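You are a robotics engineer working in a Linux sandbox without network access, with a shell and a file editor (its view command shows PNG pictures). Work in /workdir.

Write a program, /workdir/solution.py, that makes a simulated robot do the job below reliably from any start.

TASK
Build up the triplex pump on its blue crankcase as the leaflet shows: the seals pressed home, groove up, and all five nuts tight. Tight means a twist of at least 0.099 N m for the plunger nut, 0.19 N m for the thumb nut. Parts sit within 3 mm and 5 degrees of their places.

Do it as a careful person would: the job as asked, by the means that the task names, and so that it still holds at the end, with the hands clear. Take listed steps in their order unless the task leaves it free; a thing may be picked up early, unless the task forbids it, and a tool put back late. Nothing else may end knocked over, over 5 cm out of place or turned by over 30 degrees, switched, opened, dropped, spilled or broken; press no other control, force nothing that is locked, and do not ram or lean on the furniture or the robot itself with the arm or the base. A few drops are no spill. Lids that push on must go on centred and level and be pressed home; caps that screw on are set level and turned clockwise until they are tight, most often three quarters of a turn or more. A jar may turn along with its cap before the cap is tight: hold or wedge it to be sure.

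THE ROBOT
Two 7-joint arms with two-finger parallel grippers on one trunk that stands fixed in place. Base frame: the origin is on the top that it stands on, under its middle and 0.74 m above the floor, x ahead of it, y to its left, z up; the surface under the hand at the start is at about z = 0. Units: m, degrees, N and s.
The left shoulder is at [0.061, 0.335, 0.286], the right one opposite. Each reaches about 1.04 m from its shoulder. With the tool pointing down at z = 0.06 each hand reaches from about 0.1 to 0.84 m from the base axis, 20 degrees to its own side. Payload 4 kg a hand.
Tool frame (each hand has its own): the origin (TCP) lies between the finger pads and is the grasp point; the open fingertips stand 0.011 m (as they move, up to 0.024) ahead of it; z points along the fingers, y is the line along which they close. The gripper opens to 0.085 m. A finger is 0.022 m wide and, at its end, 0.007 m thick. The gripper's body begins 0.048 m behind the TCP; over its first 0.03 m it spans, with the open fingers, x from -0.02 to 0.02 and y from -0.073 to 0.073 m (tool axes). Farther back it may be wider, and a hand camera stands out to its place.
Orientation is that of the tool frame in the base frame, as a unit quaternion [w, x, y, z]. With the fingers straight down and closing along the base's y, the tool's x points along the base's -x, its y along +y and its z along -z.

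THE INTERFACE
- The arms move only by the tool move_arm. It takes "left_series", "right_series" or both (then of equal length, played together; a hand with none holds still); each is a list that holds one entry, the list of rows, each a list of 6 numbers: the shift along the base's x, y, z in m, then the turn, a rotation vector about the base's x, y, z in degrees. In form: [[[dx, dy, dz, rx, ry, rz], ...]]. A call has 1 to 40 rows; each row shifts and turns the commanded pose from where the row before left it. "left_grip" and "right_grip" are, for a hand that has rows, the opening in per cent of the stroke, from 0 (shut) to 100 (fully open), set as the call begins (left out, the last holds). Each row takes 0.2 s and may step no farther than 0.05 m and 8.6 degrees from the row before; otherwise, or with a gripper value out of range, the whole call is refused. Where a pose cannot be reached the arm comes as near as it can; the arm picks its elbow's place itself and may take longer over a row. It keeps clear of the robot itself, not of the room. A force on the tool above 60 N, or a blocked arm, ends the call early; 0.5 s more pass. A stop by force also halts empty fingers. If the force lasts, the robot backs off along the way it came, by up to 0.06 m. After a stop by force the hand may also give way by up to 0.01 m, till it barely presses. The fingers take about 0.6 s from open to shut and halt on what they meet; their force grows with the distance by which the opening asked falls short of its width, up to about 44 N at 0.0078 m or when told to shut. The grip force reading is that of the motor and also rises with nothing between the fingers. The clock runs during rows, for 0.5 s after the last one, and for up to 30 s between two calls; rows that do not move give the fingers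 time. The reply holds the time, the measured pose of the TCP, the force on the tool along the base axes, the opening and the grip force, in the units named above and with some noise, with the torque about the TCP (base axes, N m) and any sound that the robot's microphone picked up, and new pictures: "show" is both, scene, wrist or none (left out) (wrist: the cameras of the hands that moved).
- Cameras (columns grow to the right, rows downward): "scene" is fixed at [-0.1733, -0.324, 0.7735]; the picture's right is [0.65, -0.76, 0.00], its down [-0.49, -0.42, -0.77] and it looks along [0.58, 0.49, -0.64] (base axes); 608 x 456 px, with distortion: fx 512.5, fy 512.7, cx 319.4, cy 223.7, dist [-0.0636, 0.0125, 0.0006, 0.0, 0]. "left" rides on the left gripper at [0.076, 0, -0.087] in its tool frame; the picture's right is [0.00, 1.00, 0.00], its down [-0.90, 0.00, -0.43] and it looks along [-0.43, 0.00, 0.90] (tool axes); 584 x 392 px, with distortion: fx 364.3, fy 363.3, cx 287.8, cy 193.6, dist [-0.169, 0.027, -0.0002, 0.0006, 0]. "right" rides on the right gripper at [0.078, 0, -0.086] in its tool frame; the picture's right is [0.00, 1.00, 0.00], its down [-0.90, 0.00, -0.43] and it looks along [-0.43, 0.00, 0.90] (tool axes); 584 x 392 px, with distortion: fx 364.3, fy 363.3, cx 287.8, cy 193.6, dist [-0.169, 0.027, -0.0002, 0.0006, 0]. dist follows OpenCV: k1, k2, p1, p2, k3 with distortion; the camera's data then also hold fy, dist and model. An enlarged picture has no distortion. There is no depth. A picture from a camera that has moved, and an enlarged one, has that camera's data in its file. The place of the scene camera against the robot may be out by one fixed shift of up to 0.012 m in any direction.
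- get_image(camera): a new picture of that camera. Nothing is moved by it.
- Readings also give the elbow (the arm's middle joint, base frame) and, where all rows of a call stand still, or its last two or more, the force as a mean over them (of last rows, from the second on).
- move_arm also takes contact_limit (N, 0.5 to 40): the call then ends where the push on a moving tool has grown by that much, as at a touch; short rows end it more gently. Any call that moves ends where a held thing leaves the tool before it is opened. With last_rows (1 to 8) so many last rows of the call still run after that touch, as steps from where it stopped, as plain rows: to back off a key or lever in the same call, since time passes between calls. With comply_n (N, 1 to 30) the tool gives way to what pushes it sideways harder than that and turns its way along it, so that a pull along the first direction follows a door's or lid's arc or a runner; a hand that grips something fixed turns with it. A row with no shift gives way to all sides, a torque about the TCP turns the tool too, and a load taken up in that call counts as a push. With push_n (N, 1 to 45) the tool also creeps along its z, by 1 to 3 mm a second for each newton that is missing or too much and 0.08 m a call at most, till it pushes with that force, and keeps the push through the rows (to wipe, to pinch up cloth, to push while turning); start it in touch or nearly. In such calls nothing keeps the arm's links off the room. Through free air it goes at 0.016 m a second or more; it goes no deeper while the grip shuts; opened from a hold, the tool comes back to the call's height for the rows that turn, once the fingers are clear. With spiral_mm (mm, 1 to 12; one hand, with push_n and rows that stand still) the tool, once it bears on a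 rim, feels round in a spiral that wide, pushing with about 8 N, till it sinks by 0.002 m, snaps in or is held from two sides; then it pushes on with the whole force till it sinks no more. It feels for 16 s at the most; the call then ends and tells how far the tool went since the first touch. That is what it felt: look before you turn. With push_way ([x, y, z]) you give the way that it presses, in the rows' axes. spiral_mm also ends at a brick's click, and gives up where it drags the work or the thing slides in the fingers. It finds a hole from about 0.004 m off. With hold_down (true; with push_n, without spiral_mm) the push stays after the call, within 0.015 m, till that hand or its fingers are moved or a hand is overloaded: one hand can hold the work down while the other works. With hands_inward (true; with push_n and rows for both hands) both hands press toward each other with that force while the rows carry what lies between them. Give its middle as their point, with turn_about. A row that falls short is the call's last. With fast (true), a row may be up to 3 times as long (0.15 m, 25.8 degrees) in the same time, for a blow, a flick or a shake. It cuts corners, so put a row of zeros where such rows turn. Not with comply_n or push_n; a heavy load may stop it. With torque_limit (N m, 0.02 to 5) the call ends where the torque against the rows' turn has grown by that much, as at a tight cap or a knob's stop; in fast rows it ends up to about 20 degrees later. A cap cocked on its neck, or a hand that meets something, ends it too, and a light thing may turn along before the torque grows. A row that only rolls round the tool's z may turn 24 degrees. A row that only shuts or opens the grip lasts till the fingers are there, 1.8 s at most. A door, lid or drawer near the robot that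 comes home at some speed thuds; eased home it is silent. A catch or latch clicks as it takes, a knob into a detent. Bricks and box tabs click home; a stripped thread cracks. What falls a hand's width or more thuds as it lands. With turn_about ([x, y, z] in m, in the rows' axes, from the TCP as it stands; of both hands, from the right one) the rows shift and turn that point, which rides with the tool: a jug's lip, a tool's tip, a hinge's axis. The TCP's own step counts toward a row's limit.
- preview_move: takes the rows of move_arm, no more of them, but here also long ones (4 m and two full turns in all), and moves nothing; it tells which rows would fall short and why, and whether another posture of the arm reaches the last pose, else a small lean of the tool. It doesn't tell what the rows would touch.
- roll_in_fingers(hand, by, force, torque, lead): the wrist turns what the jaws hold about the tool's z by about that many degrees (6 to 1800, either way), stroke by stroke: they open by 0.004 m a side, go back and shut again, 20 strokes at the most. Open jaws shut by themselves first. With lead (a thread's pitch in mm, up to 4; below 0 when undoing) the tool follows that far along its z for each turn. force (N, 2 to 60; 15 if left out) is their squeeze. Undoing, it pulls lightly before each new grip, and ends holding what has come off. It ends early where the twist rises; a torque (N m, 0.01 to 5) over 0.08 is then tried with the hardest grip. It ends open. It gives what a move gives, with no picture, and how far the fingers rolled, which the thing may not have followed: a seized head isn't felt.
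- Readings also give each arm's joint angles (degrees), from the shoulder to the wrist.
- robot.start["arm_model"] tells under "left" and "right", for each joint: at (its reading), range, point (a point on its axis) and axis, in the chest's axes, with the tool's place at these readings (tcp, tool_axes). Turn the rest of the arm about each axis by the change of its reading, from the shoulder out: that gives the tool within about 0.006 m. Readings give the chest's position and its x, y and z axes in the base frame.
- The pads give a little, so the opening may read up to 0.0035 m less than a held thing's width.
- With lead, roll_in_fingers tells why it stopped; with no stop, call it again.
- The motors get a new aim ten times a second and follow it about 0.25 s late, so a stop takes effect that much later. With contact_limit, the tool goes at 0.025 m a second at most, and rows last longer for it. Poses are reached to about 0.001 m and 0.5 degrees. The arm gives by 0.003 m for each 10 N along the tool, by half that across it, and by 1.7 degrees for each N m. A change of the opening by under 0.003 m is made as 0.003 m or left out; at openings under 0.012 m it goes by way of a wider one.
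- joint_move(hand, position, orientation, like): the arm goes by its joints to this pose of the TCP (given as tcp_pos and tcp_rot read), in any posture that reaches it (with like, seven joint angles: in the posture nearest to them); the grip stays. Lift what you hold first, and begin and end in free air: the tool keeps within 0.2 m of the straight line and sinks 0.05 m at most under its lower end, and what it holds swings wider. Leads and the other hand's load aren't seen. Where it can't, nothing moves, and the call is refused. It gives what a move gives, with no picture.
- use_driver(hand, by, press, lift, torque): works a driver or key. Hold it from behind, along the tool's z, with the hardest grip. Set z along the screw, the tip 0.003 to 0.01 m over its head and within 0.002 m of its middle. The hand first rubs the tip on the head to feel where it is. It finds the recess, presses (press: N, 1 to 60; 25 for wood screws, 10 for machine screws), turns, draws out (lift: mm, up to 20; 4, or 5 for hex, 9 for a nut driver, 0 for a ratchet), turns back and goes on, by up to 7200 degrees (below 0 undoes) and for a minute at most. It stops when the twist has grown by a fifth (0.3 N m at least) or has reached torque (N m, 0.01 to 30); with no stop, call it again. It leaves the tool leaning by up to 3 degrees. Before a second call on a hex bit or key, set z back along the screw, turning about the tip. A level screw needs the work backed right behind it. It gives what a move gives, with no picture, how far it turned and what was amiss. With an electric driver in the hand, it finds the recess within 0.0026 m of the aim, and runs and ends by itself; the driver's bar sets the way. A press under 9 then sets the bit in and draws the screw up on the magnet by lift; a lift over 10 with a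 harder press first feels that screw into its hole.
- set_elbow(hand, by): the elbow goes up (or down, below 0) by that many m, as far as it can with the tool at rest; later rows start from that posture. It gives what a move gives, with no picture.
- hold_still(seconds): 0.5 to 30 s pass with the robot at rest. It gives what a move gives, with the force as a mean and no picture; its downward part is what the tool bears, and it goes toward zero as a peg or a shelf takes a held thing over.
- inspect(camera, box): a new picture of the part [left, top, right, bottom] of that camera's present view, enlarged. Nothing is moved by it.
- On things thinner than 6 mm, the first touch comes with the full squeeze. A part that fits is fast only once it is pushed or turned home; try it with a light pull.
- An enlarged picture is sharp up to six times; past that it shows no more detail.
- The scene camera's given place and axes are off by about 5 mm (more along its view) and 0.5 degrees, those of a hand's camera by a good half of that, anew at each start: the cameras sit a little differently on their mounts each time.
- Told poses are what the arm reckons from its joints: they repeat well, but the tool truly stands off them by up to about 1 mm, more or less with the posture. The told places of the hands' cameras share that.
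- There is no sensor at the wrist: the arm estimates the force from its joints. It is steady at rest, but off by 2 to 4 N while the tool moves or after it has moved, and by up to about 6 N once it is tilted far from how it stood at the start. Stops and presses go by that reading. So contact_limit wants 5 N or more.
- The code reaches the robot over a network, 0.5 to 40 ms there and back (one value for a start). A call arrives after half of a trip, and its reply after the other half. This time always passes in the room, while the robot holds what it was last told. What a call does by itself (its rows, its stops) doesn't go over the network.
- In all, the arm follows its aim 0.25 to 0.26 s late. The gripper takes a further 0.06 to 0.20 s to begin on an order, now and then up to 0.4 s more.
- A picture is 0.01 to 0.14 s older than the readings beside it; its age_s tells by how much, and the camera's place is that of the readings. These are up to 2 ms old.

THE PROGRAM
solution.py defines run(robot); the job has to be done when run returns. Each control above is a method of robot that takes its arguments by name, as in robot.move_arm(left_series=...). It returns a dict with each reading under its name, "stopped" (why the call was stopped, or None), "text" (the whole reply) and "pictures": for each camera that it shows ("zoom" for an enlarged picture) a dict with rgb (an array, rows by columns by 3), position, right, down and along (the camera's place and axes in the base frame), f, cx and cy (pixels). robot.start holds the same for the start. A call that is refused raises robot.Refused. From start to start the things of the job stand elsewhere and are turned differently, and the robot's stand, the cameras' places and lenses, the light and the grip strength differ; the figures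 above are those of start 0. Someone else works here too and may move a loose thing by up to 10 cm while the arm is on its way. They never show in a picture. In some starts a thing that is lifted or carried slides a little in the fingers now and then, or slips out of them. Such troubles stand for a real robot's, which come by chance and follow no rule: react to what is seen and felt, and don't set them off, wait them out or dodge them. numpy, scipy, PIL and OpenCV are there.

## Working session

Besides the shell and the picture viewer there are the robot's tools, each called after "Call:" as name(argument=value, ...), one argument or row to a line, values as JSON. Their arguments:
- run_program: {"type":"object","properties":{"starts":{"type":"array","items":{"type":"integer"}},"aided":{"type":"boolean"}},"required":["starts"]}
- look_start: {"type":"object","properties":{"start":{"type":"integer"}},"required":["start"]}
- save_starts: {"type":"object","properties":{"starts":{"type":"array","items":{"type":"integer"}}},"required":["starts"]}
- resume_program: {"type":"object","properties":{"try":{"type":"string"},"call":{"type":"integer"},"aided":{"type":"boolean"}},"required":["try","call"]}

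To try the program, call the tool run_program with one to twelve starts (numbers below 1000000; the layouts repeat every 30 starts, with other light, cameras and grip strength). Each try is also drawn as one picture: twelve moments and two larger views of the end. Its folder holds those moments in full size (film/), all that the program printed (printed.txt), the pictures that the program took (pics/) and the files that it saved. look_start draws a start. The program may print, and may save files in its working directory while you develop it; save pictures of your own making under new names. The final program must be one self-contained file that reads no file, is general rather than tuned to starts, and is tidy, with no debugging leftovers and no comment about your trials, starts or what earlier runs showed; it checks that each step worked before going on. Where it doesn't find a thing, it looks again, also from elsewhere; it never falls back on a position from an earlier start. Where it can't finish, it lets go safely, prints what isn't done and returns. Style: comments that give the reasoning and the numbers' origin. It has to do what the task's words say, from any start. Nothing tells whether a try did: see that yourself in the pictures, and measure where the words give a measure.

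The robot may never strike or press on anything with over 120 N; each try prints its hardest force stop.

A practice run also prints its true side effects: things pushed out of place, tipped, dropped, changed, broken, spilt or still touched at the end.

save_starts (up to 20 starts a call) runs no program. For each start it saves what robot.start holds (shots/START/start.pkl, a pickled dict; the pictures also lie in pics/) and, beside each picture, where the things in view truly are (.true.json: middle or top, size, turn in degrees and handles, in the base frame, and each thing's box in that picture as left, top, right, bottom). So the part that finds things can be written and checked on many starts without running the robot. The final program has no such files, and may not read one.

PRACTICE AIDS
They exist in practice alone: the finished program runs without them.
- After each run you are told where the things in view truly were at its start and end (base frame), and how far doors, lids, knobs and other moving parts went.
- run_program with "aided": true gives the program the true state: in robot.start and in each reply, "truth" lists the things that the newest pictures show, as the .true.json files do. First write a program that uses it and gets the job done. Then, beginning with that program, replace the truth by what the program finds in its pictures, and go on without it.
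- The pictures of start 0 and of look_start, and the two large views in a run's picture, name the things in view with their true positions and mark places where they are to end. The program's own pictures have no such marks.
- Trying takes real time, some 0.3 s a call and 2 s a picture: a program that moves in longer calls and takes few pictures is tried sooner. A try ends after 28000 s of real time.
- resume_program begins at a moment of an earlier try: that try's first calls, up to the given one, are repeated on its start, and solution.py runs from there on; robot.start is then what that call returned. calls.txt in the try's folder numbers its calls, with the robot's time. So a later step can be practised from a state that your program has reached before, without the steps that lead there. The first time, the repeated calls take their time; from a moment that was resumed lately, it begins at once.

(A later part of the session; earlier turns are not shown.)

```bash
cd /workdir; cat src/50_space.py src/60_arm.py
```

```text
# ---------------------------------------------------------------------------------------------
# Room for the hand

def fingertip(opening):
    """How far the fingertips stand ahead of the TCP: each finger swings on a link of 0.057 m."""
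    return 0.0243 - 0.057 + np.sqrt(0.057 ** 2 - (opening / 2 - 0.0055) ** 2)


def hand_boxes(opening):
    """The hand's outline as boxes in the tool frame, with y folded to one side. Each row holds
    the least and greatest x, y and z."""
    half, tip, wrist = opening / 2, fingertip(opening), -WRIST_TO_TCP - 0.05
    return np.array([[-0.011, 0.011, half, half + 0.007, wrist, tip],            # fingertip
                     [-0.011, 0.011, half, half + 0.013, wrist, tip - 0.007],    # finger
                     [-0.018, 0.018, -1.0, half + 0.040, wrist, tip - 0.044],    # links
                     [-0.021, 0.021, -1.0, 0.074, wrist, -0.047],                # palm
                     [-0.039, 0.039, -1.0, 0.074, wrist, -0.077],                # body
                     [-0.055, 0.100, -1.0, 0.020, wrist, -0.082],                # camera and plug
                     [-0.050, 0.080, -1.0, 0.050, wrist, -0.135]])               # wrist module


def clearance(pose, boxes, points):
    """Least distance between the hand and any of the points; zero where they touch."""
    x, y, z = ((points - pose.p) @ pose.R).T
    near = (np.abs(x) < 0.2) & (np.abs(y) < 0.2) & (z > boxes[:, 4].min())
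    gaps = [np.maximum(boxes[:, 2 * k] - values[near, None], values[near, None] - boxes[:, 2 * k + 1])
            for k, values in enumerate((x, np.abs(y), z))]
    return float(np.sqrt(sum(np.maximum(gap, 0) ** 2 for gap in gaps).min(initial=0.01)))


def slab(xs, ys, zs, step=0.01):
    """Points that fill a box; each of xs, ys and zs is a pair of bounds."""
    ticks = [np.linspace(low, high, int(np.ceil((high - low) / step)) + 1) for low, high in (xs, ys, zs)]
    return np.stack(np.meshgrid(*ticks), axis=-1).reshape(-1, 3)


def hide_hand(view, position, axes, opening):
    """Marks the fingers and their links in a picture from the hand's own camera."""
    half, tip = opening / 2 - 0.002, fingertip(opening) + 0.002
    for side in (-1, 1):
        for width, inner, outer, front in ((0.012, 0.0, 0.015, tip), (0.019, -0.004, 0.045, tip - 0.042)):
            corners = slab((-width, width), (half + inner, half + outer), (-0.045, front))
            view.hide(position + (corners * [1, side, 1]) @ axes.T)


def robot_points():
    """The robot's fixed parts: the column under each arm, and the trunk's foot, bracket and pole."""
    rings = [circle(0, z, 0.050 if z < 0.18 else 0.075, 24)[:, 0] + shoulder * [1, 1, 0]
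             for shoulder in SHOULDERS.values() for z in np.arange(0.0, 0.37, 0.02)]
    rings += [circle(-0.16 * z, z, 0.025, 10)[:, 0] for z in np.arange(0.12, 0.8, 0.02)]
    return np.vstack([*rings, circle(0, 0.05, 0.052, 30)[:, 0], slab((-0.11, 0.07), (-0.03, 0.03), (0.115, 0.115))])


def crankcase_points(case):
    """The crankcase's plate with its bolts, its body and shaft, and its rods and studs."""
    posts = [circle(x, z, ROD_RADIUS, 6)[:, 0] for xs, top in ((ROD_XS, ROD_TOP), (STUD_XS, STUD_TOP))
             for x in xs for z in np.arange(top, DECK_Z, -0.012)]
    bolts = [circle(x, 0.012, 0.007, 8)[:, 0] + [0, y, 0] for x in (-0.11, 0.11) for y in (-0.05, 0.05)]
    return case.to_base(np.vstack([slab(*[(-half, half) for half in PLATE_HALF], (PLATE_Z, PLATE_Z), 0.006),
                                   slab((-0.093, 0.093), (-0.044, 0.044), (0.03, DECK_Z), 0.009),
                                   slab((-0.068, 0.068), (-0.053, 0.053), (0.032, 0.032), 0.009),
                                   slab((-0.125, 0.125), (-0.012, 0.012), (0.04, 0.04), 0.006), *posts, *bolts]))


def part_points(part):
    """Points on the outside of a part."""
    kind = part.kind
    if kind is MANIFOLD:
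        points = [slab((-0.06, 0.06), (-0.021, 0.021), (kind.height,) * 2, 0.006),
                  slab((-0.087, 0.087), (-0.009, 0.009), (0.02, EAR_TOP), 0.008),
                  slab((-0.05, 0.05), (-0.026, 0.026), (0.04, 0.04), 0.01)]      # the ports on its sides
    else:
        heights = np.linspace(0, kind.height, 2 + int(kind.height / 0.015))
        points = [circle(0, z, kind.radius, 16)[:, 0] for z in heights]
    return part.to_base(np.vstack(points))


def gap(part, places):
    """How far places on the bench lie outside a part's outline."""
    x, y, _ = np.moveaxis(Frame(part.place, part.yaw).from_base(places), -1, 0)
    if part.tip == LYING:
        half = STUD_XS[1] + EAR_RADIUS if part.toppled else part.kind.radius
        return np.maximum(np.abs(x) - part.kind.height / 2, np.abs(y) - half)
    if part.kind is MANIFOLD:
        return np.minimum(np.hypot(np.maximum(np.abs(x) - 0.042, 0), y) - 0.024,
                          np.hypot(np.maximum(np.abs(x) - STUD_XS[1], 0), y) - EAR_RADIUS)
    return np.hypot(x, y) - part.kind.radius


class Bench:
    """What is known of the bench: where the loose parts are, and what else is in the hand's way."""

    CELL = 0.01
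    FENCE = 0.36                  # the wall stands close behind the leaflet: the hand stays this side of it

    def __init__(self, case):
        self.case, self.parts, self.built, self.mistakes = case, [], [], []
        self.kinds = (*ROUND_KINDS, MANIFOLD)     # those that are still wanted
        xs, ys = np.arange(-0.7, 0.7, self.CELL), np.arange(0.45, -self.FENCE, -self.CELL)
        self.cells = case.to_base(np.stack(np.broadcast_arrays(xs[:, None], ys[None, :], 0.0), axis=-1))
        fence = case.to_base(slab((-0.9, 0.9), (-self.FENCE,) * 2, (0.0, 0.7), 0.03))
        self.fixed = np.vstack([robot_points(), crankcase_points(case), fence])
        # A cell is known once it has been seen bare, or under a thing whose shape is known.
        self.known = (np.abs(xs[:, None]) < 0.135) & (np.abs(ys[None, :]) < 0.072)
        for foot in (*SHOULDERS.values(), up(0)):
            self.known |= np.linalg.norm((self.cells - foot)[..., :2], axis=-1) < 0.065
        self.others = self.other_things()

    def observe(self, view):
        """Takes in a picture: forgets parts that are gone, adds or corrects those that it shows.
        Returns its materials."""
        for box in (((-0.125, 0.125), (-0.064, 0.064), (0.0, 0.01)), ((-0.125, 0.125), (-0.012, 0.012), (0.0, 0.04)),
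                    ((-0.092, 0.092), (-0.045, 0.045), (0.0, DECK_Z)), ((-0.09, 0.09), (-0.012, 0.012), (0.0, 0.125))):
            view.hide(self.case.to_base(slab(*box, step=0.05)))
        for part in self.built:
            view.hide(part_points(part))
        materials = Materials(view)
        self.parts = [part for part in self.parts if not self.shown_gone(part, view, materials)]
        for part in find_parts(view, materials, self.kinds):
            if self.credit(part) > FAINTEST_PART:
                self.add(part)
        bare = cv2.erode(cv2.blur(materials.bench, (3, 3)), np.ones((3, 3)))
        near = np.linalg.norm(self.cells - view.eye, axis=-1) < 0.7
        seen = ((sample(bare, view.project(self.cells)) > 0.7) & near).astype(np.uint8)
        self.known |= cv2.morphologyEx(seen, cv2.MORPH_OPEN, np.ones((2, 2))) > 0
        self.others = self.other_things()
        return materials

    def credit(self, part):
        """A sighting's score, less something for each time that a close look did not bear it out."""
        times = sum(wrong.kind is part.kind and gap(wrong, part.place) < 0.005 for wrong in self.mistakes)
        return part.score - 0.25 * times

    def of_kind(self, kind):
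        return [part for part in self.parts if part.kind is kind]

    def remove(self, part):
        self.parts = [other for other in self.parts if other is not part]

    def strays(self, view, materials, kind):
        """Blobs of a kind's colour and size that no sure part accounts for, the likeliest first:
        a part that has fallen over looks like that. Other people's things do too, but the bench
        under those has never been seen bare."""
        def on_bare_ground(stray):
            under = gap(stray, self.cells) < self.CELL / 2
            return self.known[under].sum() > 0.7 * under.sum()

        for part in self.parts:
            if part.score > SURE_PART:
                view.hide(part_points(part))
        found = [stray for stray in find_strays(view, materials, kind)
                 if self.credit(stray) > FAINTEST_PART and on_bare_ground(stray)]
        return sorted(found, key=lambda stray: -self.credit(stray))

    @staticmethod
    def shown_gone(part, view, materials):
        """Whether there is bench in place of both its body and its top; glossy flanks mirror the bench."""
        kind = part.kind
        rings = np.array([circle(0, k * kind.height, (kind.bore + kind.face) / 2, 12)[:, 0] for k in (0.7, 1.0)])
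        return sample(materials.bench, view.project(part.to_base(rings))).mean(axis=1).min() > 0.75

    def add(self, part):
        """Two parts cannot share a place. The manifold always wins, since its ears look like
        plungers. Else the better sighting does, and of two that agree in kind, the newer; but
        only a close look tells which way up a part is."""
        def outranks(new, old):
            if (new.kind is MANIFOLD) != (old.kind is MANIFOLD):
                return new.kind is MANIFOLD
            return new.score >= old.score - (0.3 if new.kind is old.kind and old.tip == UPRIGHT else 0.0)

        rivals = [old for old in self.parts if min(gap(old, part.place), gap(part, old.place)) < 0.007
                  or old.kind is part.kind is MANIFOLD]
        if all(outranks(part, old) for old in rivals):
            part.score = max([part.score] + [old.score for old in rivals if old.kind is part.kind])
            self.parts = [old for old in self.parts if old not in rivals] + [part]
            self.known |= gap(part, self.cells) < 0.016

    def other_things(self):
        """Points on the top and sides of whatever covers the cells that are not known. Small things
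        lie flat, under 0.04 m. A wide one is taken for a leaflet, whose board rises away from the
        robot twice as fast as it recedes, up to 0.27 m."""
        unknown = (~self.known).astype(np.uint8)
        wide = cv2.dilate(cv2.morphologyEx(unknown, cv2.MORPH_OPEN, np.ones((13, 13))), np.ones((3, 3))) & unknown
        depth = np.zeros(wide.shape)
        for row in range(wide.shape[1]):
            depth[:, row] = wide[:, row] * (depth[:, row - 1] + self.CELL)
        heights = np.where(wide, np.minimum(2 * depth, 0.27), 0.04 * unknown)
        sides = wide > cv2.erode(wide, np.ones((3, 3)))
        return np.vstack([(self.cells + heights[..., None] * up(1))[heights > 0]]
                         + [self.cells[sides & (heights > z)] + up(z) for z in np.arange(0.04, 0.27, 0.04)])

    def build_on(self, part):
        self.built.append(part)
        self.fixed = np.vstack([self.fixed, part_points(part)])

    def obstacles(self, but=None):
        return np.vstack([self.fixed, self.others] + [part_points(part) for part in self.parts if part is not but])


# ---------------------------------------------------------------------------------------------
# Moving an arm

ROW_SHIFT, ROW_TURN, ROWS_A_CALL = 0.045, 8.0, 40         # a little under the interface's limits
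OVER_ALL = 0.31                   # TCP height that clears the leaflet, the tallest thing on the bench
WAY_HEIGHTS = (0.13, 0.19, 0.25, OVER_ALL)
WAY_MARGIN = 0.02                 # the arm follows late, and so cuts its curves by about half of this


def arc(side, start, end):
    """Poses, about a row apart, that lead round the shoulder from one pose to another. The yaw
    goes the way that does not pass the wrist's end stop, where the camera looks outward."""
    def polar(pose):
        out = pose.p - SHOULDERS[side]
        return np.array([bearing(out), np.hypot(*out[:2]), out[2], (pose.yaw - bearing(out)) % 360, pose.lean])

    first, change = polar(start), polar(end) - polar(start)
    length = np.hypot(np.radians(change[0]) * (first[1] + max(change[1], 0)), np.hypot(*change[1:3]))
    turn = np.hypot(change[0] + change[3], change[4])
    count = int(max(length / ROW_SHIFT, turn / ROW_TURN, abs(change[0]) / ROW_TURN)) + 1
    return [Pose(SHOULDERS[side] + about("z", way) @ [radius, 0, height], way + yaw, lean)
            for way, radius, height, yaw, lean in first + np.linspace(0, 1, count + 1)[1:, None] * change]


def straight(start, end, step=ROW_SHIFT):
    yaw, lean = wrap(end.yaw - start.yaw), end.lean - start.lean
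    count = int(max(np.linalg.norm(end.p - start.p) / step, np.hypot(yaw, lean) / ROW_TURN)) + 1
    return [Pose(start.p + k * (end.p - start.p), start.yaw + k * yaw, start.lean + k * lean)
            for k in np.linspace(0, 1, count + 1)[1:]]


def route(side, start, goal, boxes, points):
    """Legs of a way between two poses that is in reach and keeps clear, or None. It goes up,
    across and down: as low as it can, and by a detour round the shoulder, with the tool upright,
    only if it must."""
    def room(pose):
        return clearance(pose, boxes, points)

    def detour(pose, radius):
        out = (pose.p - SHOULDERS[side]) * [1, 1, 0]
        return Pose(pose.p - out + radius * unit(out), pose.yaw)

    def passable(leg, margin):
        return all(in_reach(side, pose, 1.0) and room(pose) >= margin for pose in leg)

    rising, sinking = (min(WAY_MARGIN, 0.6 * room(pose)) for pose in (start, goal))
    for radius in (None, 0.34, 0.45, 0.28, 0.56):
        for height in WAY_HEIGHTS:
            first, last = (pose.at_height(max(height, pose.p[2])) for pose in (start, goal))
            stops = [first, last] if radius is None else [first, detour(first, radius), detour(last, radius), last]
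            legs = [straight(start, first), *(arc(side, a, b) for a, b in zip(stops, stops[1:])), straight(last, goal)]
            across = min(WAY_MARGIN, 0.8 * room(first), 0.8 * room(last))
            if across > 0.006 and all(map(passable, legs, [rising, *[across] * (len(legs) - 2), sinking])):
                return legs
    return None


class Arm:
    def __init__(self, robot, side):
        self.robot, self.side = robot, side
        self.mount, self.opening, self.heard = np.zeros(6), STROKE, set()
        self.take(robot.start)
        self.resume()

    def take(self, reply):
        self.reply = reply
        self.heard.update(re.findall(r"\w+", str(reply.get("heard", ""))))
        w, x, y, z = self.read("tcp_rot")
        self.p, self.R = np.array(self.read("tcp_pos")), Rotation.from_quat([x, y, z, w]).as_matrix()

    def read(self, name):
        return self.reply[f"{self.side}_{name}"]

    def resume(self):
        """Rows count from the commanded pose, which a stop or a built-in move leaves at the hand."""
        self.aim_p, self.aim_R = self.p, self.R
        self.pose = Pose.nearest_to(self.p, self.R)

    def row_to(self, pose):
        """The row that leads on to a pose; for the one it is at, a row that stands quite still."""
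        if pose is self.pose:
            return [0.0] * 6
        row = [float(v) for v in (*(pose.p - self.aim_p), *turn_between(self.aim_R, pose.R))]
        self.pose, self.aim_p, self.aim_R = pose, pose.p, pose.R
        return row

    def follow(self, poses, opening=None, **options):
        """Goes through the poses, one to a row. Returns why a force stopped it, or None; it also
        ends where the arm falls short."""
        if opening is not None:
            self.opening = opening
            options[f"{self.side}_grip"] = float(np.clip(100 * opening / STROKE, 0, 100))
        for first in range(0, len(poses), ROWS_A_CALL):
            rows = [self.row_to(pose) for pose in poses[first:first + ROWS_A_CALL]]
            self.take(self.robot.move_arm(**{f"{self.side}_series": [rows]}, **options))
            if self.reply["stopped"]:
                self.resume()
                if "left the tool" in self.reply["stopped"]:
                    raise Trouble("the part slipped from the fingers")
                return self.reply["stopped"]
            if "out of reach" in self.reply["text"] and not self.is_at(self.pose):
                self.resume()
                return None
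        if self.is_at(self.pose):                 # a stop can leave the count 2 mm out; one reading scatters by 0.5 mm
            self.aim_p = self.pose.p + 0.3 * (self.p - self.pose.p)
        return None

    def is_at(self, pose):
        return np.linalg.norm(self.p - pose.p) < 0.004 and np.linalg.norm(turn_between(self.R, pose.R)) < 2

    def swing(self, pose):
        """Goes by the joints, which also sets the elbow straight up; by rows if that is refused."""
        x, y, z, w = Rotation.from_matrix(pose.R).as_quat()
        try:
            self.take(self.robot.joint_move(hand=self.side, position=pose.p.tolist(), orientation=[w, x, y, z],
                                            like=posture(self.side, pose).tolist()))
            self.pose, self.aim_p, self.aim_R = pose, pose.p, pose.R
        except self.robot.Refused:
            self.follow(arc(self.side, self.pose, pose) + [pose])
        if not self.is_at(pose):
            self.resume()
            raise Trouble(f"the {self.side} arm was held up: {self.reply['stopped']}")

    def lift_elbow(self):
        """An elbow that has swung out sideways would sweep the wall or the leaflet."""
        upright = posture(self.side, self.pose)
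        height = self.read("elbow")[2] - SHOULDERS[self.side][2]
        if upright is not None and height < UPPER_ARM * np.cos(np.radians(upright[1])) - 0.04:
            self.take(self.robot.set_elbow(hand=self.side, by=0.3))
            self.resume()

    def overturned(self):
        """Whether the wrist is flipped, or turned on past its end stop with the elbow's help."""
        upright = posture(self.side, self.pose)
        return not in_reach(self.side, self.pose, 1.0) or abs(self.read("joint angles")[6] - upright[6]) > 120

    def wound_up(self):
        """Turning the tool swings the elbow sideways, while the reach is reckoned with it upright."""
        return abs(self.read("joint angles")[2]) > 55 or self.overturned()

    def rise(self, height, opening=None, step=ROW_SHIFT):
        return self.follow(straight(self.pose, self.pose.at_height(max(height, self.pose.p[2])), step), opening)

    def sink(self, pose, force, step):
        """Goes over a pose, then down to it until the tool meets that force; where a shoulder of
        the robot overhangs the pose, it goes down on a slant. True if it gets all the way."""
        above = pose.at_height(self.pose.p[2])
        touch = self.follow(straight(self.pose, above) + [above] + straight(above, pose, step), contact_limit=force)
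        if not touch and not self.is_at(pose):
            touch = self.follow(straight(self.pose, pose, step), contact_limit=force)
        return not touch and self.is_at(pose)

    def set_jaws(self, opening):
        self.follow([self.pose], opening)

    def home(self, toward):
        """A pose high over the bench from which a move by the joints, which may sink, is safe."""
        out = unit((toward - SHOULDERS[self.side]) * [1, 1, 0])
        return Pose(SHOULDERS[self.side] * [1, 1, 0] + 0.38 * out + up(0.36), bearing(-out))

    def draw_in(self):
        """Rises and comes back from wherever the hand is."""
        self.rise(0.33)
        self.follow(straight(self.pose, Pose(self.home(self.p).p, self.pose.yaw)))

    def look(self):
        view = View(self.robot.get_image(camera=self.side)["pictures"][self.side], self.mount)
        hide_hand(view, self.p, self.R, self.read("width"))
        return view

    def look_closely(self, view, point, radius):
        """An enlarged picture of the ball round a point that `view` has just shown."""
        reply = self.robot.inspect(camera=self.side, box=view.box_around(point, radius))
        return View(reply["pictures"]["zoom"], self.mount)
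```

```bash
cd /workdir; cat src/65_grip.py src/70_work.py
```

```text
# ---------------------------------------------------------------------------------------------
# Gripping a part

PAD = 0.011                       # half the width of a finger
FLOOR_GAP = 0.002                 # the fingertips stay this far above the bench
# Leaning further, the camera or the wrist would come within 0.02 m of the bench. The two leans
# are a quarter turn apart: gripped at one and set down at the other, a lying part stands up.
LEAN_BACK, LEAN_FORTH = -55, 35
ASIDE = 0.006                     # a part may sit this far from the middle of the pads
TRUE_ENOUGH = 4                   # a part that leans less than this in the fingers can go on its seat


def open_width(part):
    """Jaws that pass a part with 8 mm on each side, or go between the manifold's plugs."""
    return PLUG_WIDTH + 0.007 if part.toppled else 2 * part.kind.radius + 0.016


def corner_height(pose, kind):
    """Height of the lowest corner of the fingertips, closed on a part."""
    return pose.p[2] + pose.R[2, 2] * fingertip(2 * kind.radius) - PAD * abs(pose.R[2, 0])


def grip_pose(part, yaw, lean):
    """The pads touch a part along two lines beside its axis. A leaning fingertip has one low
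    corner, which must stay off the bench both now and after a quarter turn; so the axis is laid
    `edge` from that corner, and `depth` inside the pad."""
    if part.toppled:                              # see PlugHold; the fingertips go 12 mm past the plug's axis
        return Pose(part.to_base(up(HEAD_TOP + PAD)) + up(fingertip(PLUG_WIDTH) - 0.012), yaw)
    kind, slant = part.kind, abs(np.sin(np.radians(lean)))
    if part.tip != LYING:
        edge, depth = PAD * (1 - abs(lean) / 60), 0.0
        point = part.place + up(kind.tips if part.tip == UPRIGHT else 0.0)
    elif slant > 0.5:
        point, edge, depth = part.centre, min(0.018, (kind.radius - 0.003) / slant), 0.0012
    else:
        point, edge, depth = part.centre, PAD, 0.005
    pose = Pose(point, yaw, lean)
    pose = pose.moved(-pose.R @ [np.sign(lean) * (PAD - edge), 0, fingertip(2 * kind.radius) - depth])
    return pose.moved(up(max(0.0, FLOOR_GAP - corner_height(pose, kind))))


def hover_pose(pose):
    """From here the camera has the whole of the part that the pose is to grip in its picture."""
    return pose.moved(up(0.07) + 0.015 * pose.R[:, 0])


class Hold:
    """How a part sits in the fingers: its middle in the tool frame, and the lean that the tool
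    would need to have it upright."""

    def __init__(self, kind, centre, lean):
        self.kind, self.centre, self.width = kind, np.array(centre, float), 2 * kind.radius
        self.lean = wrap(lean, 180 if kind in REVERSIBLE else 360)
        self.axes = Pose(up(0), 0, self.lean).R.T

    @staticmethod
    def of(part, pose):
        """The hold that jaws closing at a pose get; they push the part to their middle."""
        tip = part.tip if abs(wrap(pose.yaw - part.yaw)) < 90 else -part.tip
        centre = (part.centre - pose.p) @ pose.R * [1, 0, 1]
        return (PlugHold if part.toppled else Hold)(part.kind, centre, pose.lean + tip)

    def to_tool(self, points):
        """From the part's own frame."""
        return (points - up(self.kind.height / 2)) @ self.axes.T + self.centre

    def to_base(self, points, arm):
        return self.to_tool(points) @ arm.R.T + arm.p

    def pose_for(self, centre, yaw, lean):
        pose = Pose(centre, yaw, lean)
        return pose.moved(-pose.R @ self.centre)

    def setting_down(self):
        """The tool's lean, and the part's tip, for setting it down as near upright as can be. A
        part let go within 10 degrees of a flat side settles on that."""
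        tip = next(tip for tip in (0, 90, -90, 180) if LEAN_BACK - 10 <= wrap(self.lean - tip) <= LEAN_FORTH + 10)
        return float(np.clip(wrap(self.lean - tip), LEAN_BACK - 2, LEAN_FORTH + 2)), tip

    def at_rest(self, place, yaw):
        """The part as a tool with that yaw sets it down."""
        tip = self.setting_down()[1]
        return Part(self.kind, place, yaw + 180 * (tip < 0), abs(tip))

    def relays(self):
        """How often the part has to be set down and gripped anew before it can go on its seat."""
        return 0 if abs(self.lean) < TRUE_ENOUGH else 1 + abs(self.setting_down()[1]) // 90

    def boxes(self):
        radius = self.kind.radius
        half = (STUD_XS[1] + EAR_RADIUS, 0.028) if self.kind is MANIFOLD else (radius, radius)
        corners = self.to_tool(slab((-half[0], half[0]), (-half[1], half[1]), (0, self.kind.height), step=1.0))
        low, high = corners.min(axis=0), corners.max(axis=0)
        return np.vstack([hand_boxes(self.width), [low[0], high[0], -1.0, high[1], low[2], high[2]]])

    def measured(self, view, arm):
        """The hold as an enlarged picture shows it, and the share of the outline that fits."""
        eye = ((view.eye - arm.p) @ arm.R - self.centre) @ self.axes + up(self.kind.height / 2)
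        outline = part_outline(self.kind, eye)
        outline = outline[view.inside(view.project(self.to_base(outline[:, 0], arm)), 10)]

        def model(x):
            yield view, Hold(self.kind, x[:3], x[3]).to_base(outline, arm)

        expected = np.r_[self.centre, self.lean]
        shift, _ = best_shift(view, self.to_base(outline, arm), grid(0.0005, 0.008, 0.0015, 0.002) @ arm.R.T)
        start = expected + np.r_[shift @ arm.R, 0]
        x, share = fit_edges(model, start, [0.003, 0.001, 0.003, 4.0], (6, 4, 3, 2, 2, 1.5), expected)
        return Hold(self.kind, x[:3], x[3]), share


class PlugHold(Hold):
    """The jaws cannot span the manifold's length. So a toppled one is pinched by its middle plug,
    with the fingers' edges flat on the head, and turned up. The wrist manages 70 degrees, which
    leaves it well inside the 33 from which it settles on its foot. That needs the camera to end
    on top: held the other way round, the manifold is just moved."""

    def __init__(self, kind, centre, lean):
        super().__init__(kind, centre, lean)
        self.width, self.axes = PLUG_WIDTH, self.axes @ about("z", 90)

    def setting_down(self):
        return (-70.0, UPRIGHT) if self.lean < 0 else (0.0, LYING)

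    def at_rest(self, place, yaw):
        return Part(MANIFOLD, place, yaw + 90) if self.lean < 0 else Part(MANIFOLD, place, yaw, LYING)


def room_to_grip(side, part, pose, points):
    """Least clearance of the open hand at a part, or 0 where the arm cannot do it."""
    boxes, hover = hand_boxes(open_width(part)), hover_pose(pose)
    if not (in_reach(side, pose) and in_reach(side, hover, 0.5)):
        return 0.0
    return min(clearance(pose, boxes, points), clearance(hover, boxes, points),
               4 * clearance(pose, boxes[2:], part_points(part)))


def placed_grip(side, part, yaw, lean, points):
    """Clearance and pose of the grip with that yaw and lean. Where room is short, an upright hand
    stands aside by as much as its pads allow."""
    pose = grip_pose(part, yaw, lean)
    options = [(room_to_grip(side, part, pose, points), pose)]
    if options[0][0] < ASIDE and lean == 0 and part.tip != LYING and in_reach(side, pose, 0.2):
        for shifted in (pose.moved(way * ASIDE * pose.R[:, 0]) for way in (-1, 1)):
            options.append((min(room_to_grip(side, part, shifted, points), ASIDE), shifted))
    return max(options, key=lambda option: option[0])


def grips(side, part, points):
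    """Costs and poses of the ways to grip a part: best with few relays to follow, roomy, and with
    the wrist near the middle of its range."""
    points = points[np.linalg.norm(points - part.place, axis=1) < 0.5]
    yaws = part.yaw + np.array([0, 180]) if part.kind is MANIFOLD or part.tip == LYING else np.arange(0, 360, 10)
    leans = {UPRIGHT: (0, 8, -8, 16, -16, 24, -24, 32, -32, -40), LYING: (LEAN_BACK, LEAN_FORTH, 0, 16, -16),
             HEADLONG: (LEAN_BACK, LEAN_FORTH, 0, 16, -16, -32)}[part.tip]
    options = []
    for rank, lean in enumerate(leans):
        for yaw in yaws:
            cost = 1.5 * Hold.of(part, grip_pose(part, yaw, lean)).relays() + rank / 10
            if all(cost < other for other, _ in options):
                room, pose = placed_grip(side, part, yaw, lean, points)
                if room > 0.003:
                    options.append((cost + 0.008 / min(room, 0.025) + abs(posture(side, pose)[6]) / 500, pose))
    return options


# ---------------------------------------------------------------------------------------------
# Work on the bench: looking round, picking up, setting down

# Middles of views that cover the bench, in the crankcase frame.
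SURVEY = ((-0.3, -0.1, 0), (-0.3, 0.17, 0), (0.0, 0.2, 0), (0.3, 0.17, 0), (0.3, -0.1, 0), (0.0, -0.1, 0))
LOOK_Z = 0.165                    # height of the empty hand's TCP over the crankcase
CLOSE_Z = 0.14                    # and for a close look at the bench


class Worker:
    """The arm nearer to the crankcase does the job. The other is parked pointing up, and comes
    down only to pass on a part that the first cannot get at."""

    def __init__(self, robot):
        self.robot, self.hold, self.opening = robot, None, STROKE
        self.main, self.spare = Arm(robot, "left"), Arm(robot, "right")
        self.arm, self.case, self.bench = self.main, None, None

    def set_case(self, case):
        """The crankcase is the same from both sides; its y is taken to point to the robot's side."""
        self.case = case if case.from_base(up(0))[1] > 0 else Frame(case.p, case.yaw + 180)
        self.bench = Bench(self.case)

    def park(self, arm):
        """Up there the hand is clear of the wall and of all that the other arm does."""
        shoulder = SHOULDERS[arm.side]
        way = bearing(self.case.to_base([0, 0.15 if arm is self.spare else -0.05, 0]) - shoulder)
        arm.draw_in()
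        arm.swing(Pose(shoulder + about("z", way) @ [0.42, 0, 0.70], way + 180, -105))

    def change_to(self, arm):
        if arm is not self.arm:
            self.unwind()
            self.park(self.arm)
            self.arm = arm
            arm.swing(arm.home(self.case.p))
        if not arm.mount.any():
            views = [self.view_of(self.case.p + up(0.05), 0.22, arm.pose.yaw + turn) for turn in (-50, 50)]
            _, arm.mount, _ = calibrate([view for view in views if view], self.case, 0.0005)

    def way_to(self, pose, opening, points):
        boxes = self.hold.boxes() if self.hold else hand_boxes(opening or self.arm.opening)
        legs = route(self.arm.side, self.arm.pose, pose, boxes, self.bench.obstacles() if points is None else points)
        return legs and [pose for leg in legs for pose in leg + leg[-1:]]

    def unwind(self):
        """Goes home and sets the elbow upright."""
        arm, home = self.arm, self.arm.home(self.case.p)
        arm.lift_elbow()
        way = None if arm.overturned() else self.way_to(home, None, None)
        if way is None:
            arm.draw_in()
        elif arm.follow(way):
            raise Trouble(f"the hand met something on its way up: {arm.reply['stopped']}")
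        arm.swing(home)

    def go(self, pose, opening=None, points=None):
        """Takes the hand to a pose, and waits till it stands still. False if there is no clear way."""
        arm = self.arm
        for retry in (False, True):
            arm.lift_elbow()
            if retry or arm.wound_up():
                self.unwind()
            way = self.way_to(pose, opening, points)
            if way is None:
                return False
            if arm.follow(way, opening):
                raise Trouble(f"the hand met something on its way: {arm.reply['stopped']}")
            if arm.is_at(pose):
                return True
            arm.resume()
        return False

    def view_of(self, point, height, yaw=None, slant=0):
        """A picture of a point from a height, as near as can be to a slant and, if one is given,
        to a yaw. An upright upper arm is shunned, since the joints below and above it then wind up."""
        arm, options = self.arm, []
        points = self.bench.obstacles()
        for turn in range(0, 360, 15):
            for lean in range(-50, 21, 10):
                pose = Pose.viewing(point, turn, lean, 0.0)
                sight = pose.R @ about("y", -CAMERA_SLANT)[:, 2]
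                pose = pose.moved(sight * (height - pose.p[2]) / sight[2])
                if in_reach(arm.side, pose):
                    detour = 0.7 * len(arc(arm.side, arm.pose, pose)) if yaw is None else 0.4 * abs(wrap(turn - yaw))
                    steepness = max(0, 10 - posture(arm.side, pose)[1])
                    options.append((abs(lean + CAMERA_SLANT - slant) + detour + steepness, pose))
        clear = (pose for _, pose in sorted(options, key=lambda option: option[0])
                 if clearance(pose, hand_boxes(STROKE), points) > 0.022)
        return arm.look() if any(self.go(pose, STROKE, points) for pose in islice(clear, 8)) else None

    def look_round(self, arm):
        """Views to four sides from high up. The hand stays on its bearing, which is known to be free."""
        arm.draw_in()
        home, views = arm.home(arm.p), []
        for turn in (-135, -45, 45, 135):
            arm.swing(Pose(home.p, home.yaw + turn))
            views.append(arm.look())
        return views

    def find_crankcase(self):
        """Finds it in the first pictures, or else by looking round, and gives the job to the nearer arm."""
        case, score = rough_crankcase([View(picture) for picture in self.robot.start["pictures"].values()])
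        if score < LIKELY_CASE:
            case, score = rough_crankcase(self.look_round(self.main) + self.look_round(self.spare))
        if score < LIKELY_CASE:
            raise Trouble("the crankcase is not found")
        self.set_case(case)
        self.main, self.spare = sorted((self.main, self.spare),
                                       key=lambda arm: np.linalg.norm(SHOULDERS[arm.side] - case.p))
        self.arm = self.main
        self.park(self.spare)
        for _ in range(3):
            if score >= LIKELY_CASE and self.measure_crankcase(case):
                return
            case, score = rough_crankcase(self.look_round(self.main))
        raise Trouble("the crankcase is not where it was seen")

    def measure_crankcase(self, rough):
        """Finds it anew from straight above, then from four sides to calibrate the camera. False
        if it is not there: a true fit has about three quarters of its outline on edges."""
        arm = self.arm
        ring = [Pose.viewing(rough.p + up(0.05), yaw, 0, 0.27) for yaw in range(0, 360, 5)]
        ring = [pose for pose in ring if in_reach(arm.side, pose) and in_reach(arm.side, pose.at_height(OVER_ALL))]
        if not ring:
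            return False
        arm.draw_in()
        ring.sort(key=lambda pose: posture(arm.side, pose)[6], reverse=arm.read("joint angles")[6] > 0)
        arm.swing(ring[0].at_height(OVER_ALL))
        views = [arm.look()]
        case, score = rough_crankcase(views)
        if score < LIKELY_CASE:
            return False
        self.set_case(case)
        for k in np.linspace(0, len(ring) - 1, 4).astype(int):
            if self.go(Pose.viewing(self.case.p + up(0.05), ring[k].yaw, 0, 0.27), STROKE, self.bench.fixed):
                views.append(arm.look())
        case, mount, share = calibrate(views, self.case, 0.02)
        if share < 0.5:
            return False
        self.set_case(case)
        arm.mount = mount
        for view in views:
            view.set_mount(mount)
            self.bench.observe(view)
        return True

    def survey(self):
        for place in self.case.to_base(SURVEY):
            view = self.view_of(place, OVER_ALL)
            if view:
                self.bench.observe(view)

    def examine(self, guess):
        """Takes a close look at what the hand is over. Returns the part that it is, or None."""
        arm, bench = self.arm, self.bench
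        view = arm.look()
        bench.observe(view)
        guess = next((part for part in bench.of_kind(guess.kind) if gap(guess, part.place) < 0.004), guess)
        part = identify(arm.look_closely(view, guess.centre, 0.1 if guess.kind is MANIFOLD else 0.04), guess)
        bench.remove(guess)
        if part:
            bench.add(part)
        else:
            bench.mistakes.append(guess)
        return part

    def search(self, kind, places, done, yaw=None):
        """Looks at one place after another, and closely at strays of a kind there, until `done()`."""
        for place in places:
            view = self.view_of(place, OVER_ALL, yaw)
            if view is None:
                continue
            strays = self.bench.strays(view, self.bench.observe(view), kind)
            for stray in [stray for stray in strays if gap(stray, place) < 0.2][:3]:
                if not done() and self.view_of(stray.place + up(kind.radius), CLOSE_Z):
                    self.examine(stray)
            if done():
                return

    def find_again(self, kind, count, place, yaw):
        """Looks round a place for all `count` loose parts of a kind. If then none can be gripped,
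        it looks at the whole bench, from a new side: that also shows more of the room round them."""
        def all_known():
            return sum(part.score > SURE_PART for part in self.bench.of_kind(kind)) >= count

        def one_to_grip():
            return any(self.choices(arm, self.bench.of_kind(kind)) for arm in (self.main, self.spare))

        self.search(kind, [place], all_known)
        if not one_to_grip():
            places = [part.place for part in self.bench.of_kind(kind) if part.score > SURE_PART]
            places += sorted(self.case.to_base(SURVEY), key=lambda spot: np.linalg.norm(spot - place))
            self.search(kind, places, one_to_grip, yaw)

    def choices(self, arm, parts):
        """Ways for an arm to grip any of these parts, the best first."""
        options = [(cost + 3 * (1 - self.bench.credit(part)), part, pose) for part in parts
                   for cost, pose in grips(arm.side, part, self.bench.obstacles(part))]
        return [option[1:] for option in sorted(options, key=lambda option: option[0])]

    def approach(self, kind):
        """Brings the open hand over a loose part of that kind; returns the part and the pose to grip it in."""
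        for arm in (self.main, self.spare):
            choices = self.choices(arm, self.bench.of_kind(kind))
            if choices:
                self.change_to(arm)
            for part, pose in choices[:30]:
                if self.go(hover_pose(pose), open_width(part)):
                    return part, pose
        raise Trouble(f"no {kind.name} is found where it can be gripped")

    def pick(self, kind):
        """Grips and lifts a loose part of that kind. Where the close look shows it otherwise than
        was thought, the grip is planned anew."""
        for _ in range(4):
            guess, planned = self.approach(kind)
            part = self.examine(guess)
            if part is None:
                raise Trouble(f"the {kind.name} is not where it was seen")
            turn = wrap(part.yaw - planned.yaw, 180) if kind is MANIFOLD or part.tip == LYING else 0.0
            room, pose = placed_grip(self.arm.side, part, planned.yaw + turn, planned.lean, self.bench.obstacles(part))
            as_planned = part.tip == guess.tip and Hold.of(part, pose).relays() <= Hold.of(guess, planned).relays()
            if room > 0.002 and as_planned:
                self.grip(part, pose)
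                self.back_off()
                return
        raise Trouble(f"the {kind.name} lies where it cannot be gripped")

    def grip(self, part, pose):
        """A plug is only 5 mm high, so the fingers come down clear of its head and then slide up to that."""
        arm, self.opening = self.arm, open_width(part)
        clear = pose.moved(0.003 * part.axes[:, 2]) if part.toppled else pose
        if not arm.sink(clear, 10, 0.005) and arm.p[2] > pose.p[2] + 0.002:
            raise Trouble(f"the fingers met something on their way to the {part.kind.name}")
        if part.toppled:
            arm.follow(straight(clear, pose, 0.001))
        arm.set_jaws(0.0)
        self.bench.remove(part)
        self.hold = Hold.of(part, Pose.nearest_to(arm.p, arm.R))
        if not self.holding():
            raise Trouble(f"the fingers did not close on the {part.kind.name}")

    def back_off(self):
        """Leaves the bench the way the hand came; straight up, a shoulder may be in the way."""
        self.arm.follow(straight(self.arm.pose, hover_pose(self.arm.pose), 0.018))

    def holding(self):
        return self.hold is not None and abs(self.arm.read("width") - self.hold.width) < 0.0025

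    def measure_hold(self):
        """A part may have slid in the fingers since it was gripped."""
        hold, arm = self.hold, self.arm
        if not self.holding():
            raise Trouble(f"the {hold.kind.name} slipped from the fingers")
        close = arm.look_closely(arm.look(), arm.p + arm.R @ hold.centre, 0.1 if hold.kind is MANIFOLD else 0.03)
        seen, share = hold.measured(close, arm)
        if share > 0.3:
            self.hold = seen

    def free_spots(self, kind):
        """Places before the trunk in the reach of both arms concerned: near and roomy ones first."""
        points, places = self.bench.obstacles(), self.case.to_base(slab((-0.6, 0.6), (-0.3, 0.33), (0, 0), 0.03))
        main, other = (np.linalg.norm((places - SHOULDERS[arm.side])[:, :2], axis=1) for arm in (self.main, self.arm))
        size = STUD_XS[1] + EAR_RADIUS if kind is MANIFOLD else kind.radius
        room = cKDTree(points[:, :2]).query(places[:, :2])[0] - size
        cost = np.linalg.norm(places - self.arm.p, axis=1) - 8 * np.minimum(room, 0.05)
        usable = (0.28 < main) & (main < 0.67) & (other < 0.7) & (room > 0.015) & (places[:, 0] > 0.12)
        return places[usable][np.argsort(cost[usable])]

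    def ways_to_set_down(self):
        """The part as it would rest, and the pose that leaves it so: first wherever the main arm
        then has a grip on it that is a step ahead, and last where it has none."""
        arm, hold, points, poorer = self.arm, self.hold, self.bench.obstacles(), []
        lean, _ = hold.setting_down()
        for place in self.free_spots(hold.kind):
            for yaw in arm.pose.yaw + np.array(sorted(range(-170, 181, 10), key=abs)):
                part = hold.at_rest(place, yaw)
                pose = hold.pose_for(part.centre, yaw, lean)
                pose = pose.moved(up(max(0.0, -corner_height(pose, hold.kind))))
                if room_to_grip(arm.side, part, pose, points) > 0.012 and clearance(pose, hold.boxes(), points) > 0.012:
                    regrips = grips(self.main.side, part, points)
                    relays = min((Hold.of(part, grip).relays() for _, grip in regrips), default=9)
                    if relays <= part.tip // 90:
                        yield part, pose
                        break
                    poorer.append((relays, part, pose))
                    if part.tip != LYING and hold.kind is not MANIFOLD:
                        break
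        yield from (way[1:] for way in sorted(poorer, key=lambda way: way[0]))

    def set_aside(self):
        """Sets the part in the hand down on a free spot of the bench, by touch."""
        arm = self.arm
        for part, pose in islice(self.ways_to_set_down(), 20):
            if self.go(pose.moved(up(0.04))):
                break
        else:
            raise Trouble(f"there is no room to set the {self.hold.kind.name} down")
        arm.follow(straight(arm.pose, pose.moved(up(0.015)), 0.01))
        arm.sink(pose.moved(up(-0.012)), 6, 0.0015)
        self.let_go()
        self.bench.add(part)
        arm.rise(arm.p[2] + 0.05, step=0.02)

    def let_go(self):
        """Opens the jaws as wide as they came down to the part."""
        self.hold = None
        self.arm.set_jaws(self.opening)
```

```bash
cd /workdir; cat src/80_job.py
```

```text
# ---------------------------------------------------------------------------------------------
# The job

# Where each part's foot belongs, in the crankcase frame and in the leaflet's order.
Seat = namedtuple("Seat", "kind x z")
SEATS = [Seat(kind, x, z) for kind, xs, z in (
    (PLUNGER, ROD_XS, DECK_Z),
    (PLUNGER_NUT, ROD_XS, DECK_Z + PLUNGER.height),
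    (RING, ROD_XS, DECK_Z),
    (SEAL, ROD_XS, DECK_Z + RING.height),
    (MANIFOLD, [0.0], BOSS_Z),
    (THUMB_NUT, STUD_XS, BOSS_Z + EAR_TOP)) for x in xs]

# A nut meets its thread `travel` above its seat. `twist` is well above what the task asks for;
# `least` leaves a tenth to spare, for pads that slide round the nut before they get that far.
Thread = namedtuple("Thread", "travel twist least")
THREADS = {PLUNGER_NUT: Thread(0.007, 0.18, 0.11), THUMB_NUT: Thread(0.0078, 0.30, 0.21)}

CARRY_Z = STUD_TOP + 0.012        # height of a part's foot when it arrives over its seat
LEAD_IN = 12                      # N: enough for the chamfers to lead a part onto its rod
# Touch and pictures each tell a height to about 1 mm.
ON_ROD_END = 0.002                # a nut that bears on the rod's end is 3 mm higher than on the thread
ON_EDGE = 0.006                   # any other part that is caught on an edge is 9 mm too high at least
SEATED = 0.0035                   # the task allows 3 mm, and pictures show a part about 1 mm too high


class Job(Worker):
    def begin(self):
        self.find_crankcase()
        # With the camera looking along the row the jaws close across it, where there is room.
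        self.along, self.across = (self.easier_yaw(self.case.yaw + turn) for turn in (0, 90))
        self.go(Pose(self.case.p + up(LOOK_Z), self.along), STROKE, self.bench.fixed)
        self.case = refit_crankcase(self.arm.look(), self.case)
        self.survey()

    def easier_yaw(self, yaw):
        """Of a yaw and its opposite, the one with the wrist nearer the middle of its range."""
        over = self.case.p + up(LOOK_Z)
        return min((yaw, yaw + 180), key=lambda way: abs(posture(self.main.side, Pose(over, way))[6]))

    def part_at(self, seat, high=0.0):
        return Part(seat.kind, self.case.to_base([seat.x, 0, seat.z + high]), self.along)

    def pose_at(self, seat, high):
        """The pose that has the part in the hand so high above its seat."""
        lean = 0.0 if seat.kind in THREADS else self.hold.lean
        return self.hold.pose_for(self.part_at(seat, high).centre, self.along, lean)

    def height_held(self, seat):
        return self.hold.to_base(up(0), self.arm)[2] - seat.z

    def height_seen(self, seat):
        """How far above its seat a slanting look shows the part on its rod, or None if it is not
        there. The picture gives a line of sight to the part; it is where that meets the rod."""
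        play = (STUD_TOP if seat.kind in (MANIFOLD, THUMB_NUT) else ROD_TOP + 0.003) - seat.z
        middle = self.part_at(seat, play / 2).centre
        view = self.view_of(middle, middle[2] + 0.09, self.across, 45)
        if view is None:
            raise Trouble("there is no way to the crankcase")
        close = self.arm.look_closely(view, middle, 0.1 if seat.kind is MANIFOLD else 0.045)
        part = self.part_at(seat).moved(refit_crankcase(view, self.case).p - self.case.p)
        guesses = [part.moved(up(high)) for high in np.arange(0.0, play + 0.001, 0.002)]
        screens = [other for other in self.bench.built if other.kind in (PLUNGER, PLUNGER_NUT)]
        fit = locate(close, guesses, grid(0.0005, 0.001, 0.001, 0.001), screens)
        sight, home = fit.part.centre - view.eye, part.centre - view.eye
        off = sight * (home[:2] @ sight[:2]) / (sight[:2] @ sight[:2]) - home
        return off[2] if fit.share > 0.35 and np.hypot(*off[:2]) < 0.0025 else None

    def fetch(self, seat):
        """Brings a part over its seat, upright and in the working arm's fingers."""
        for _ in range(8):
            self.pick(seat.kind)
            if self.arm is self.main and not self.hold.relays():
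                if not self.go(self.pose_at(seat, CARRY_Z - seat.z)):
                    raise Trouble("there is no way to the crankcase")
                self.measure_hold()
                if not self.hold.relays():
                    return
            self.set_aside()
        raise Trouble(f"the {seat.kind.name} cannot be got upright in the fingers")

    def lower(self, seat):
        """Lowers the part by touch. Where it bears on an edge, the hand feels round for the way in."""
        arm, below = self.arm, self.pose_at(seat, -0.012)
        highest = THREADS[seat.kind].travel + ON_ROD_END if seat.kind in THREADS else ON_EDGE
        for spiral in (False, True, True):
            if spiral:
                arm.follow([arm.pose] * 2, push_n=8, spiral_mm=4)
                arm.resume()
                below = arm.pose.at_height(below.p[2])
            arm.sink(below, LEAD_IN, 0.0025)
            if self.holding() and self.height_held(seat) < highest:
                return
        raise Trouble(f"the {seat.kind.name} does not go down onto its seat")

    def press(self):
        """Presses a seal down till it is heard to snap home; push fits take 30 N at the most. Should
        it slide in the fingers instead, they close round the plunger and press on its lips."""
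        arm = self.arm
        for force in (24, 36):
            if "snap" not in arm.heard:
                arm.sink(arm.pose.moved(up(-0.02)), force, 0.0015)
        self.let_go()
        if "snap" not in arm.heard:
            arm.rise(arm.p[2] + 0.018, step=0.01)
            arm.set_jaws(2 * PLUNGER.radius + 0.0015)
            arm.sink(arm.pose.moved(up(-0.03)), 36, 0.0015)
        if "snap" not in arm.heard:
            raise Trouble("the seal does not snap home")

    def screw(self, seat, high):
        """Runs a nut down from that height, two turns at a time with the hand set true again
        between them. It is tight once the twist has risen, and then again with next to no turn;
        or three times, where the pads creep round it."""
        arm, thread, rises = self.arm, THREADS[seat.kind], 0
        for _ in range(14):
            arm.follow(straight(arm.pose, grip_pose(self.part_at(seat, max(high, 0.0)), arm.pose.yaw, 0)))
            twist = float(np.interp(high / PITCH, (-3, -1), (thread.least, thread.twist)))
            arm.take(self.robot.roll_in_fingers(hand=arm.side, by=720 if high > 0 and not rises else 240,
                                                force=30, torque=twist, lead=1000 * PITCH))
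            arm.resume()
            why, rolled = arm.reply["stopped"] or "", arm.reply["fingers rolled"]
            if "nothing" in why:
                break
            high -= rolled / 360 * PITCH
            slipping = re.search(r"about ([\d.]+) N m", why)
            if "torque asked" in why or (slipping and float(slipping[1]) >= thread.least):
                rises += 1
                if rises >= (2 if rolled < 45 else 3):
                    return
        raise Trouble(f"the {seat.kind.name} does not get tight")

    def put_on(self, seat, high):
        """Fits a part: a loose one, or the one that already sits so high on its rod."""
        if high is None:
            self.main.heard.clear()
            self.fetch(seat)
        else:
            part = self.part_at(seat, high)
            pose = grip_pose(part, self.along, 0)
            if not self.go(pose.at_height(max(LOOK_Z, pose.p[2] + 0.04)), open_width(part)):
                raise Trouble("there is no way to the crankcase")
            self.grip(part, pose)
        self.lower(seat)
        if seat.kind is SEAL:
            self.press()
        else:
            self.let_go()
        if seat.kind in THREADS:
            self.screw(seat, THREADS[seat.kind].travel if high is None else min(high, THREADS[seat.kind].travel))
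        self.arm.rise(LOOK_Z, self.opening, 0.025)

    def recover(self, seat, count, attempt):
        """Frees the hand, and finds out where the part has got to. Returns its height if it is on its rod."""
        arm, place = self.arm, self.arm.p * [1, 1, 0]
        at_case = arm is self.main and np.linalg.norm(place - self.case.p) < 0.15
        if not self.holding():
            self.let_go()
        if at_case:
            arm.rise(LOOK_Z + 0.02, step=0.02)
        elif arm.p[2] < 0.08:
            self.back_off()
        if self.way_to(arm.home(self.case.p), None, None) is None:
            self.unwind()                         # from so tight a spot no other way could be planned either
        if self.hold:
            self.set_aside()
        high = self.height_seen(seat) if at_case else None
        if high is None:
            self.find_again(seat.kind, count, place, self.along + 100 * attempt)
        return high

    def fit(self, seat, count):
        """Puts a part on its seat and sees that it is there; `count` of its kind are still loose."""
        high, trouble = None, None
        for attempt in range(12):
            try:
                if trouble:
                    trouble, high = None, self.recover(seat, count, attempt)
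                self.put_on(seat, high)
                high = self.height_seen(seat)
                if high is None or high > SEATED:
                    raise Trouble(f"the {seat.kind.name} is not seen on its seat")
                self.bench.build_on(self.part_at(seat))
                return
            except Trouble as error:
                print(f"Setback: {error}.")
                trouble = error
        raise trouble

    def finish(self):
        """Leaves the hand empty and clear. With no free spot for a part, it is lowered till it rests."""
        with suppress(Trouble):
            if self.holding():
                self.set_aside()
        with suppress(Trouble):
            if self.holding():
                self.arm.sink(self.arm.pose.at_height(0.0), 6, 0.003)
                self.let_go()
        with suppress(Trouble):
            self.arm.rise(OVER_ALL)


def run(robot):
    job, to_do = Job(robot), list(SEATS)
    try:
        job.begin()
        while to_do:
            job.bench.kinds = {seat.kind for seat in to_do}
            job.fit(to_do[0], sum(seat.kind is to_do[0].kind for seat in to_do))
            del to_do[0]
        print("The pump is built.")
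    except (Trouble, robot.Refused) as trouble:
        print(f"Stopped: {trouble}. Not fitted: {', '.join(seat.kind.name for seat in to_do)}.")
    job.finish()
```

```bash
cd /workdir; ls runs | tail -8; ls runs/037*; ls runs/037*/pics | head -50; grep -v '^   #' runs/037*/debug.txt | head -40; cat dev/m3.py | head -60
```

```text
034_start151
034_start152
034_start153
034_start154
034_start156
035_start154
036_start154
037_start154
calls.txt
debug.txt
film
film.png
log.pkl
pics
printed.txt
solution.py
444_right.json
444_right.png
446_right.json
446_right.png
448_right.json
448_right.png
450_right.json
450_right.png
452_right.json
452_right.png
454_right.json
454_right.png
456_right.json
456_right.png
459_right.json
459_right.png
463_right.json
463_right.png
465_right.json
465_right.png
467_right.json
467_right.png
469_right.json
469_right.png
471_right.json
471_right.png
474_right.json
474_right.png
480_right.json
480_right.png
482_right.json
482_right.png
484_right.json
484_right.png
486_right.json
486_right.png
488_right.json
488_right.png
491_right.json
491_right.png
496_right.json
496_right.png
499_right.json
499_right.png
501_right.json
501_right.png
503_right.json
503_right.png
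505_right.json
505_right.png
Setback: no manifold is found where it can be gripped.
Setback: no manifold is found where it can be gripped.
Setback: no manifold is found where it can be gripped.
Setback: no manifold is found where it can be gripped.
Setback: no manifold is found where it can be gripped.
Setback: no manifold is found where it can be gripped.
Setback: no manifold is found where it can be gripped.
Setback: no manifold is found where it can be gripped.
Setback: no manifold is found where it can be gripped.
Setback: no manifold is found where it can be gripped.
Setback: no manifold is found where it can be gripped.
Setback: no manifold is found where it can be gripped.
Traceback (most recent call last):
  File "solution.py", line 1825, in run
    try: _run(spy)
         ~~~~^^^^^
  File "solution.py", line 1845, in _run
    job.fit(SEATS[12], 1); job.finish(); _say('done')
    ~~~~~~~^^^^^^^^^^^^^^
  File "solution.py", line 1766, in fit
    raise trouble
  File "solution.py", line 1757, in fit
    self.put_on(seat, high)
    ~~~~~~~~~~~^^^^^^^^^^^^
  File "solution.py", line 1715, in put_on
    self.fetch(seat)
    ~~~~~~~~~~^^^^^^
  File "solution.py", line 1650, in fetch
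    self.pick(seat.kind)
    ~~~~~~~~~^^^^^^^^^^^
  File "solution.py", line 1484, in pick
    guess, planned = self.approach(kind)
                     ~~~~~~~~~~~~~^^^^^^
  File "solution.py", line 1478, in approach
    raise Trouble(f"no {kind.name} is found where it can be gripped")
<run_path>.Trouble: no manifold is found where it can be gripped

real 294 from 18:36:36
from data import *
n=0
for d in sorted(glob.glob('runs/0*')):
    if not glob.glob(d+'/log.pkl'): continue
    try: r=Run(d)
    except Exception as e: continue
    n+=1
    for i,(name,a,o) in enumerate(r.log):
        if o.get('stopped') and 'left the tool' in o['stopped'] and name=='move_arm':
            h='left' if 'left_series' in a else 'right'
            p=r.case.from_base(o[h+'_tcp_pos']);w=r.log[i-1][2].get(h+'_width')
            print(d[5:],i,'w',w,'rows',len(a[h+'_series'][0]),o['stopped'][:22],'case frame',p.round(3))
print(n)
```

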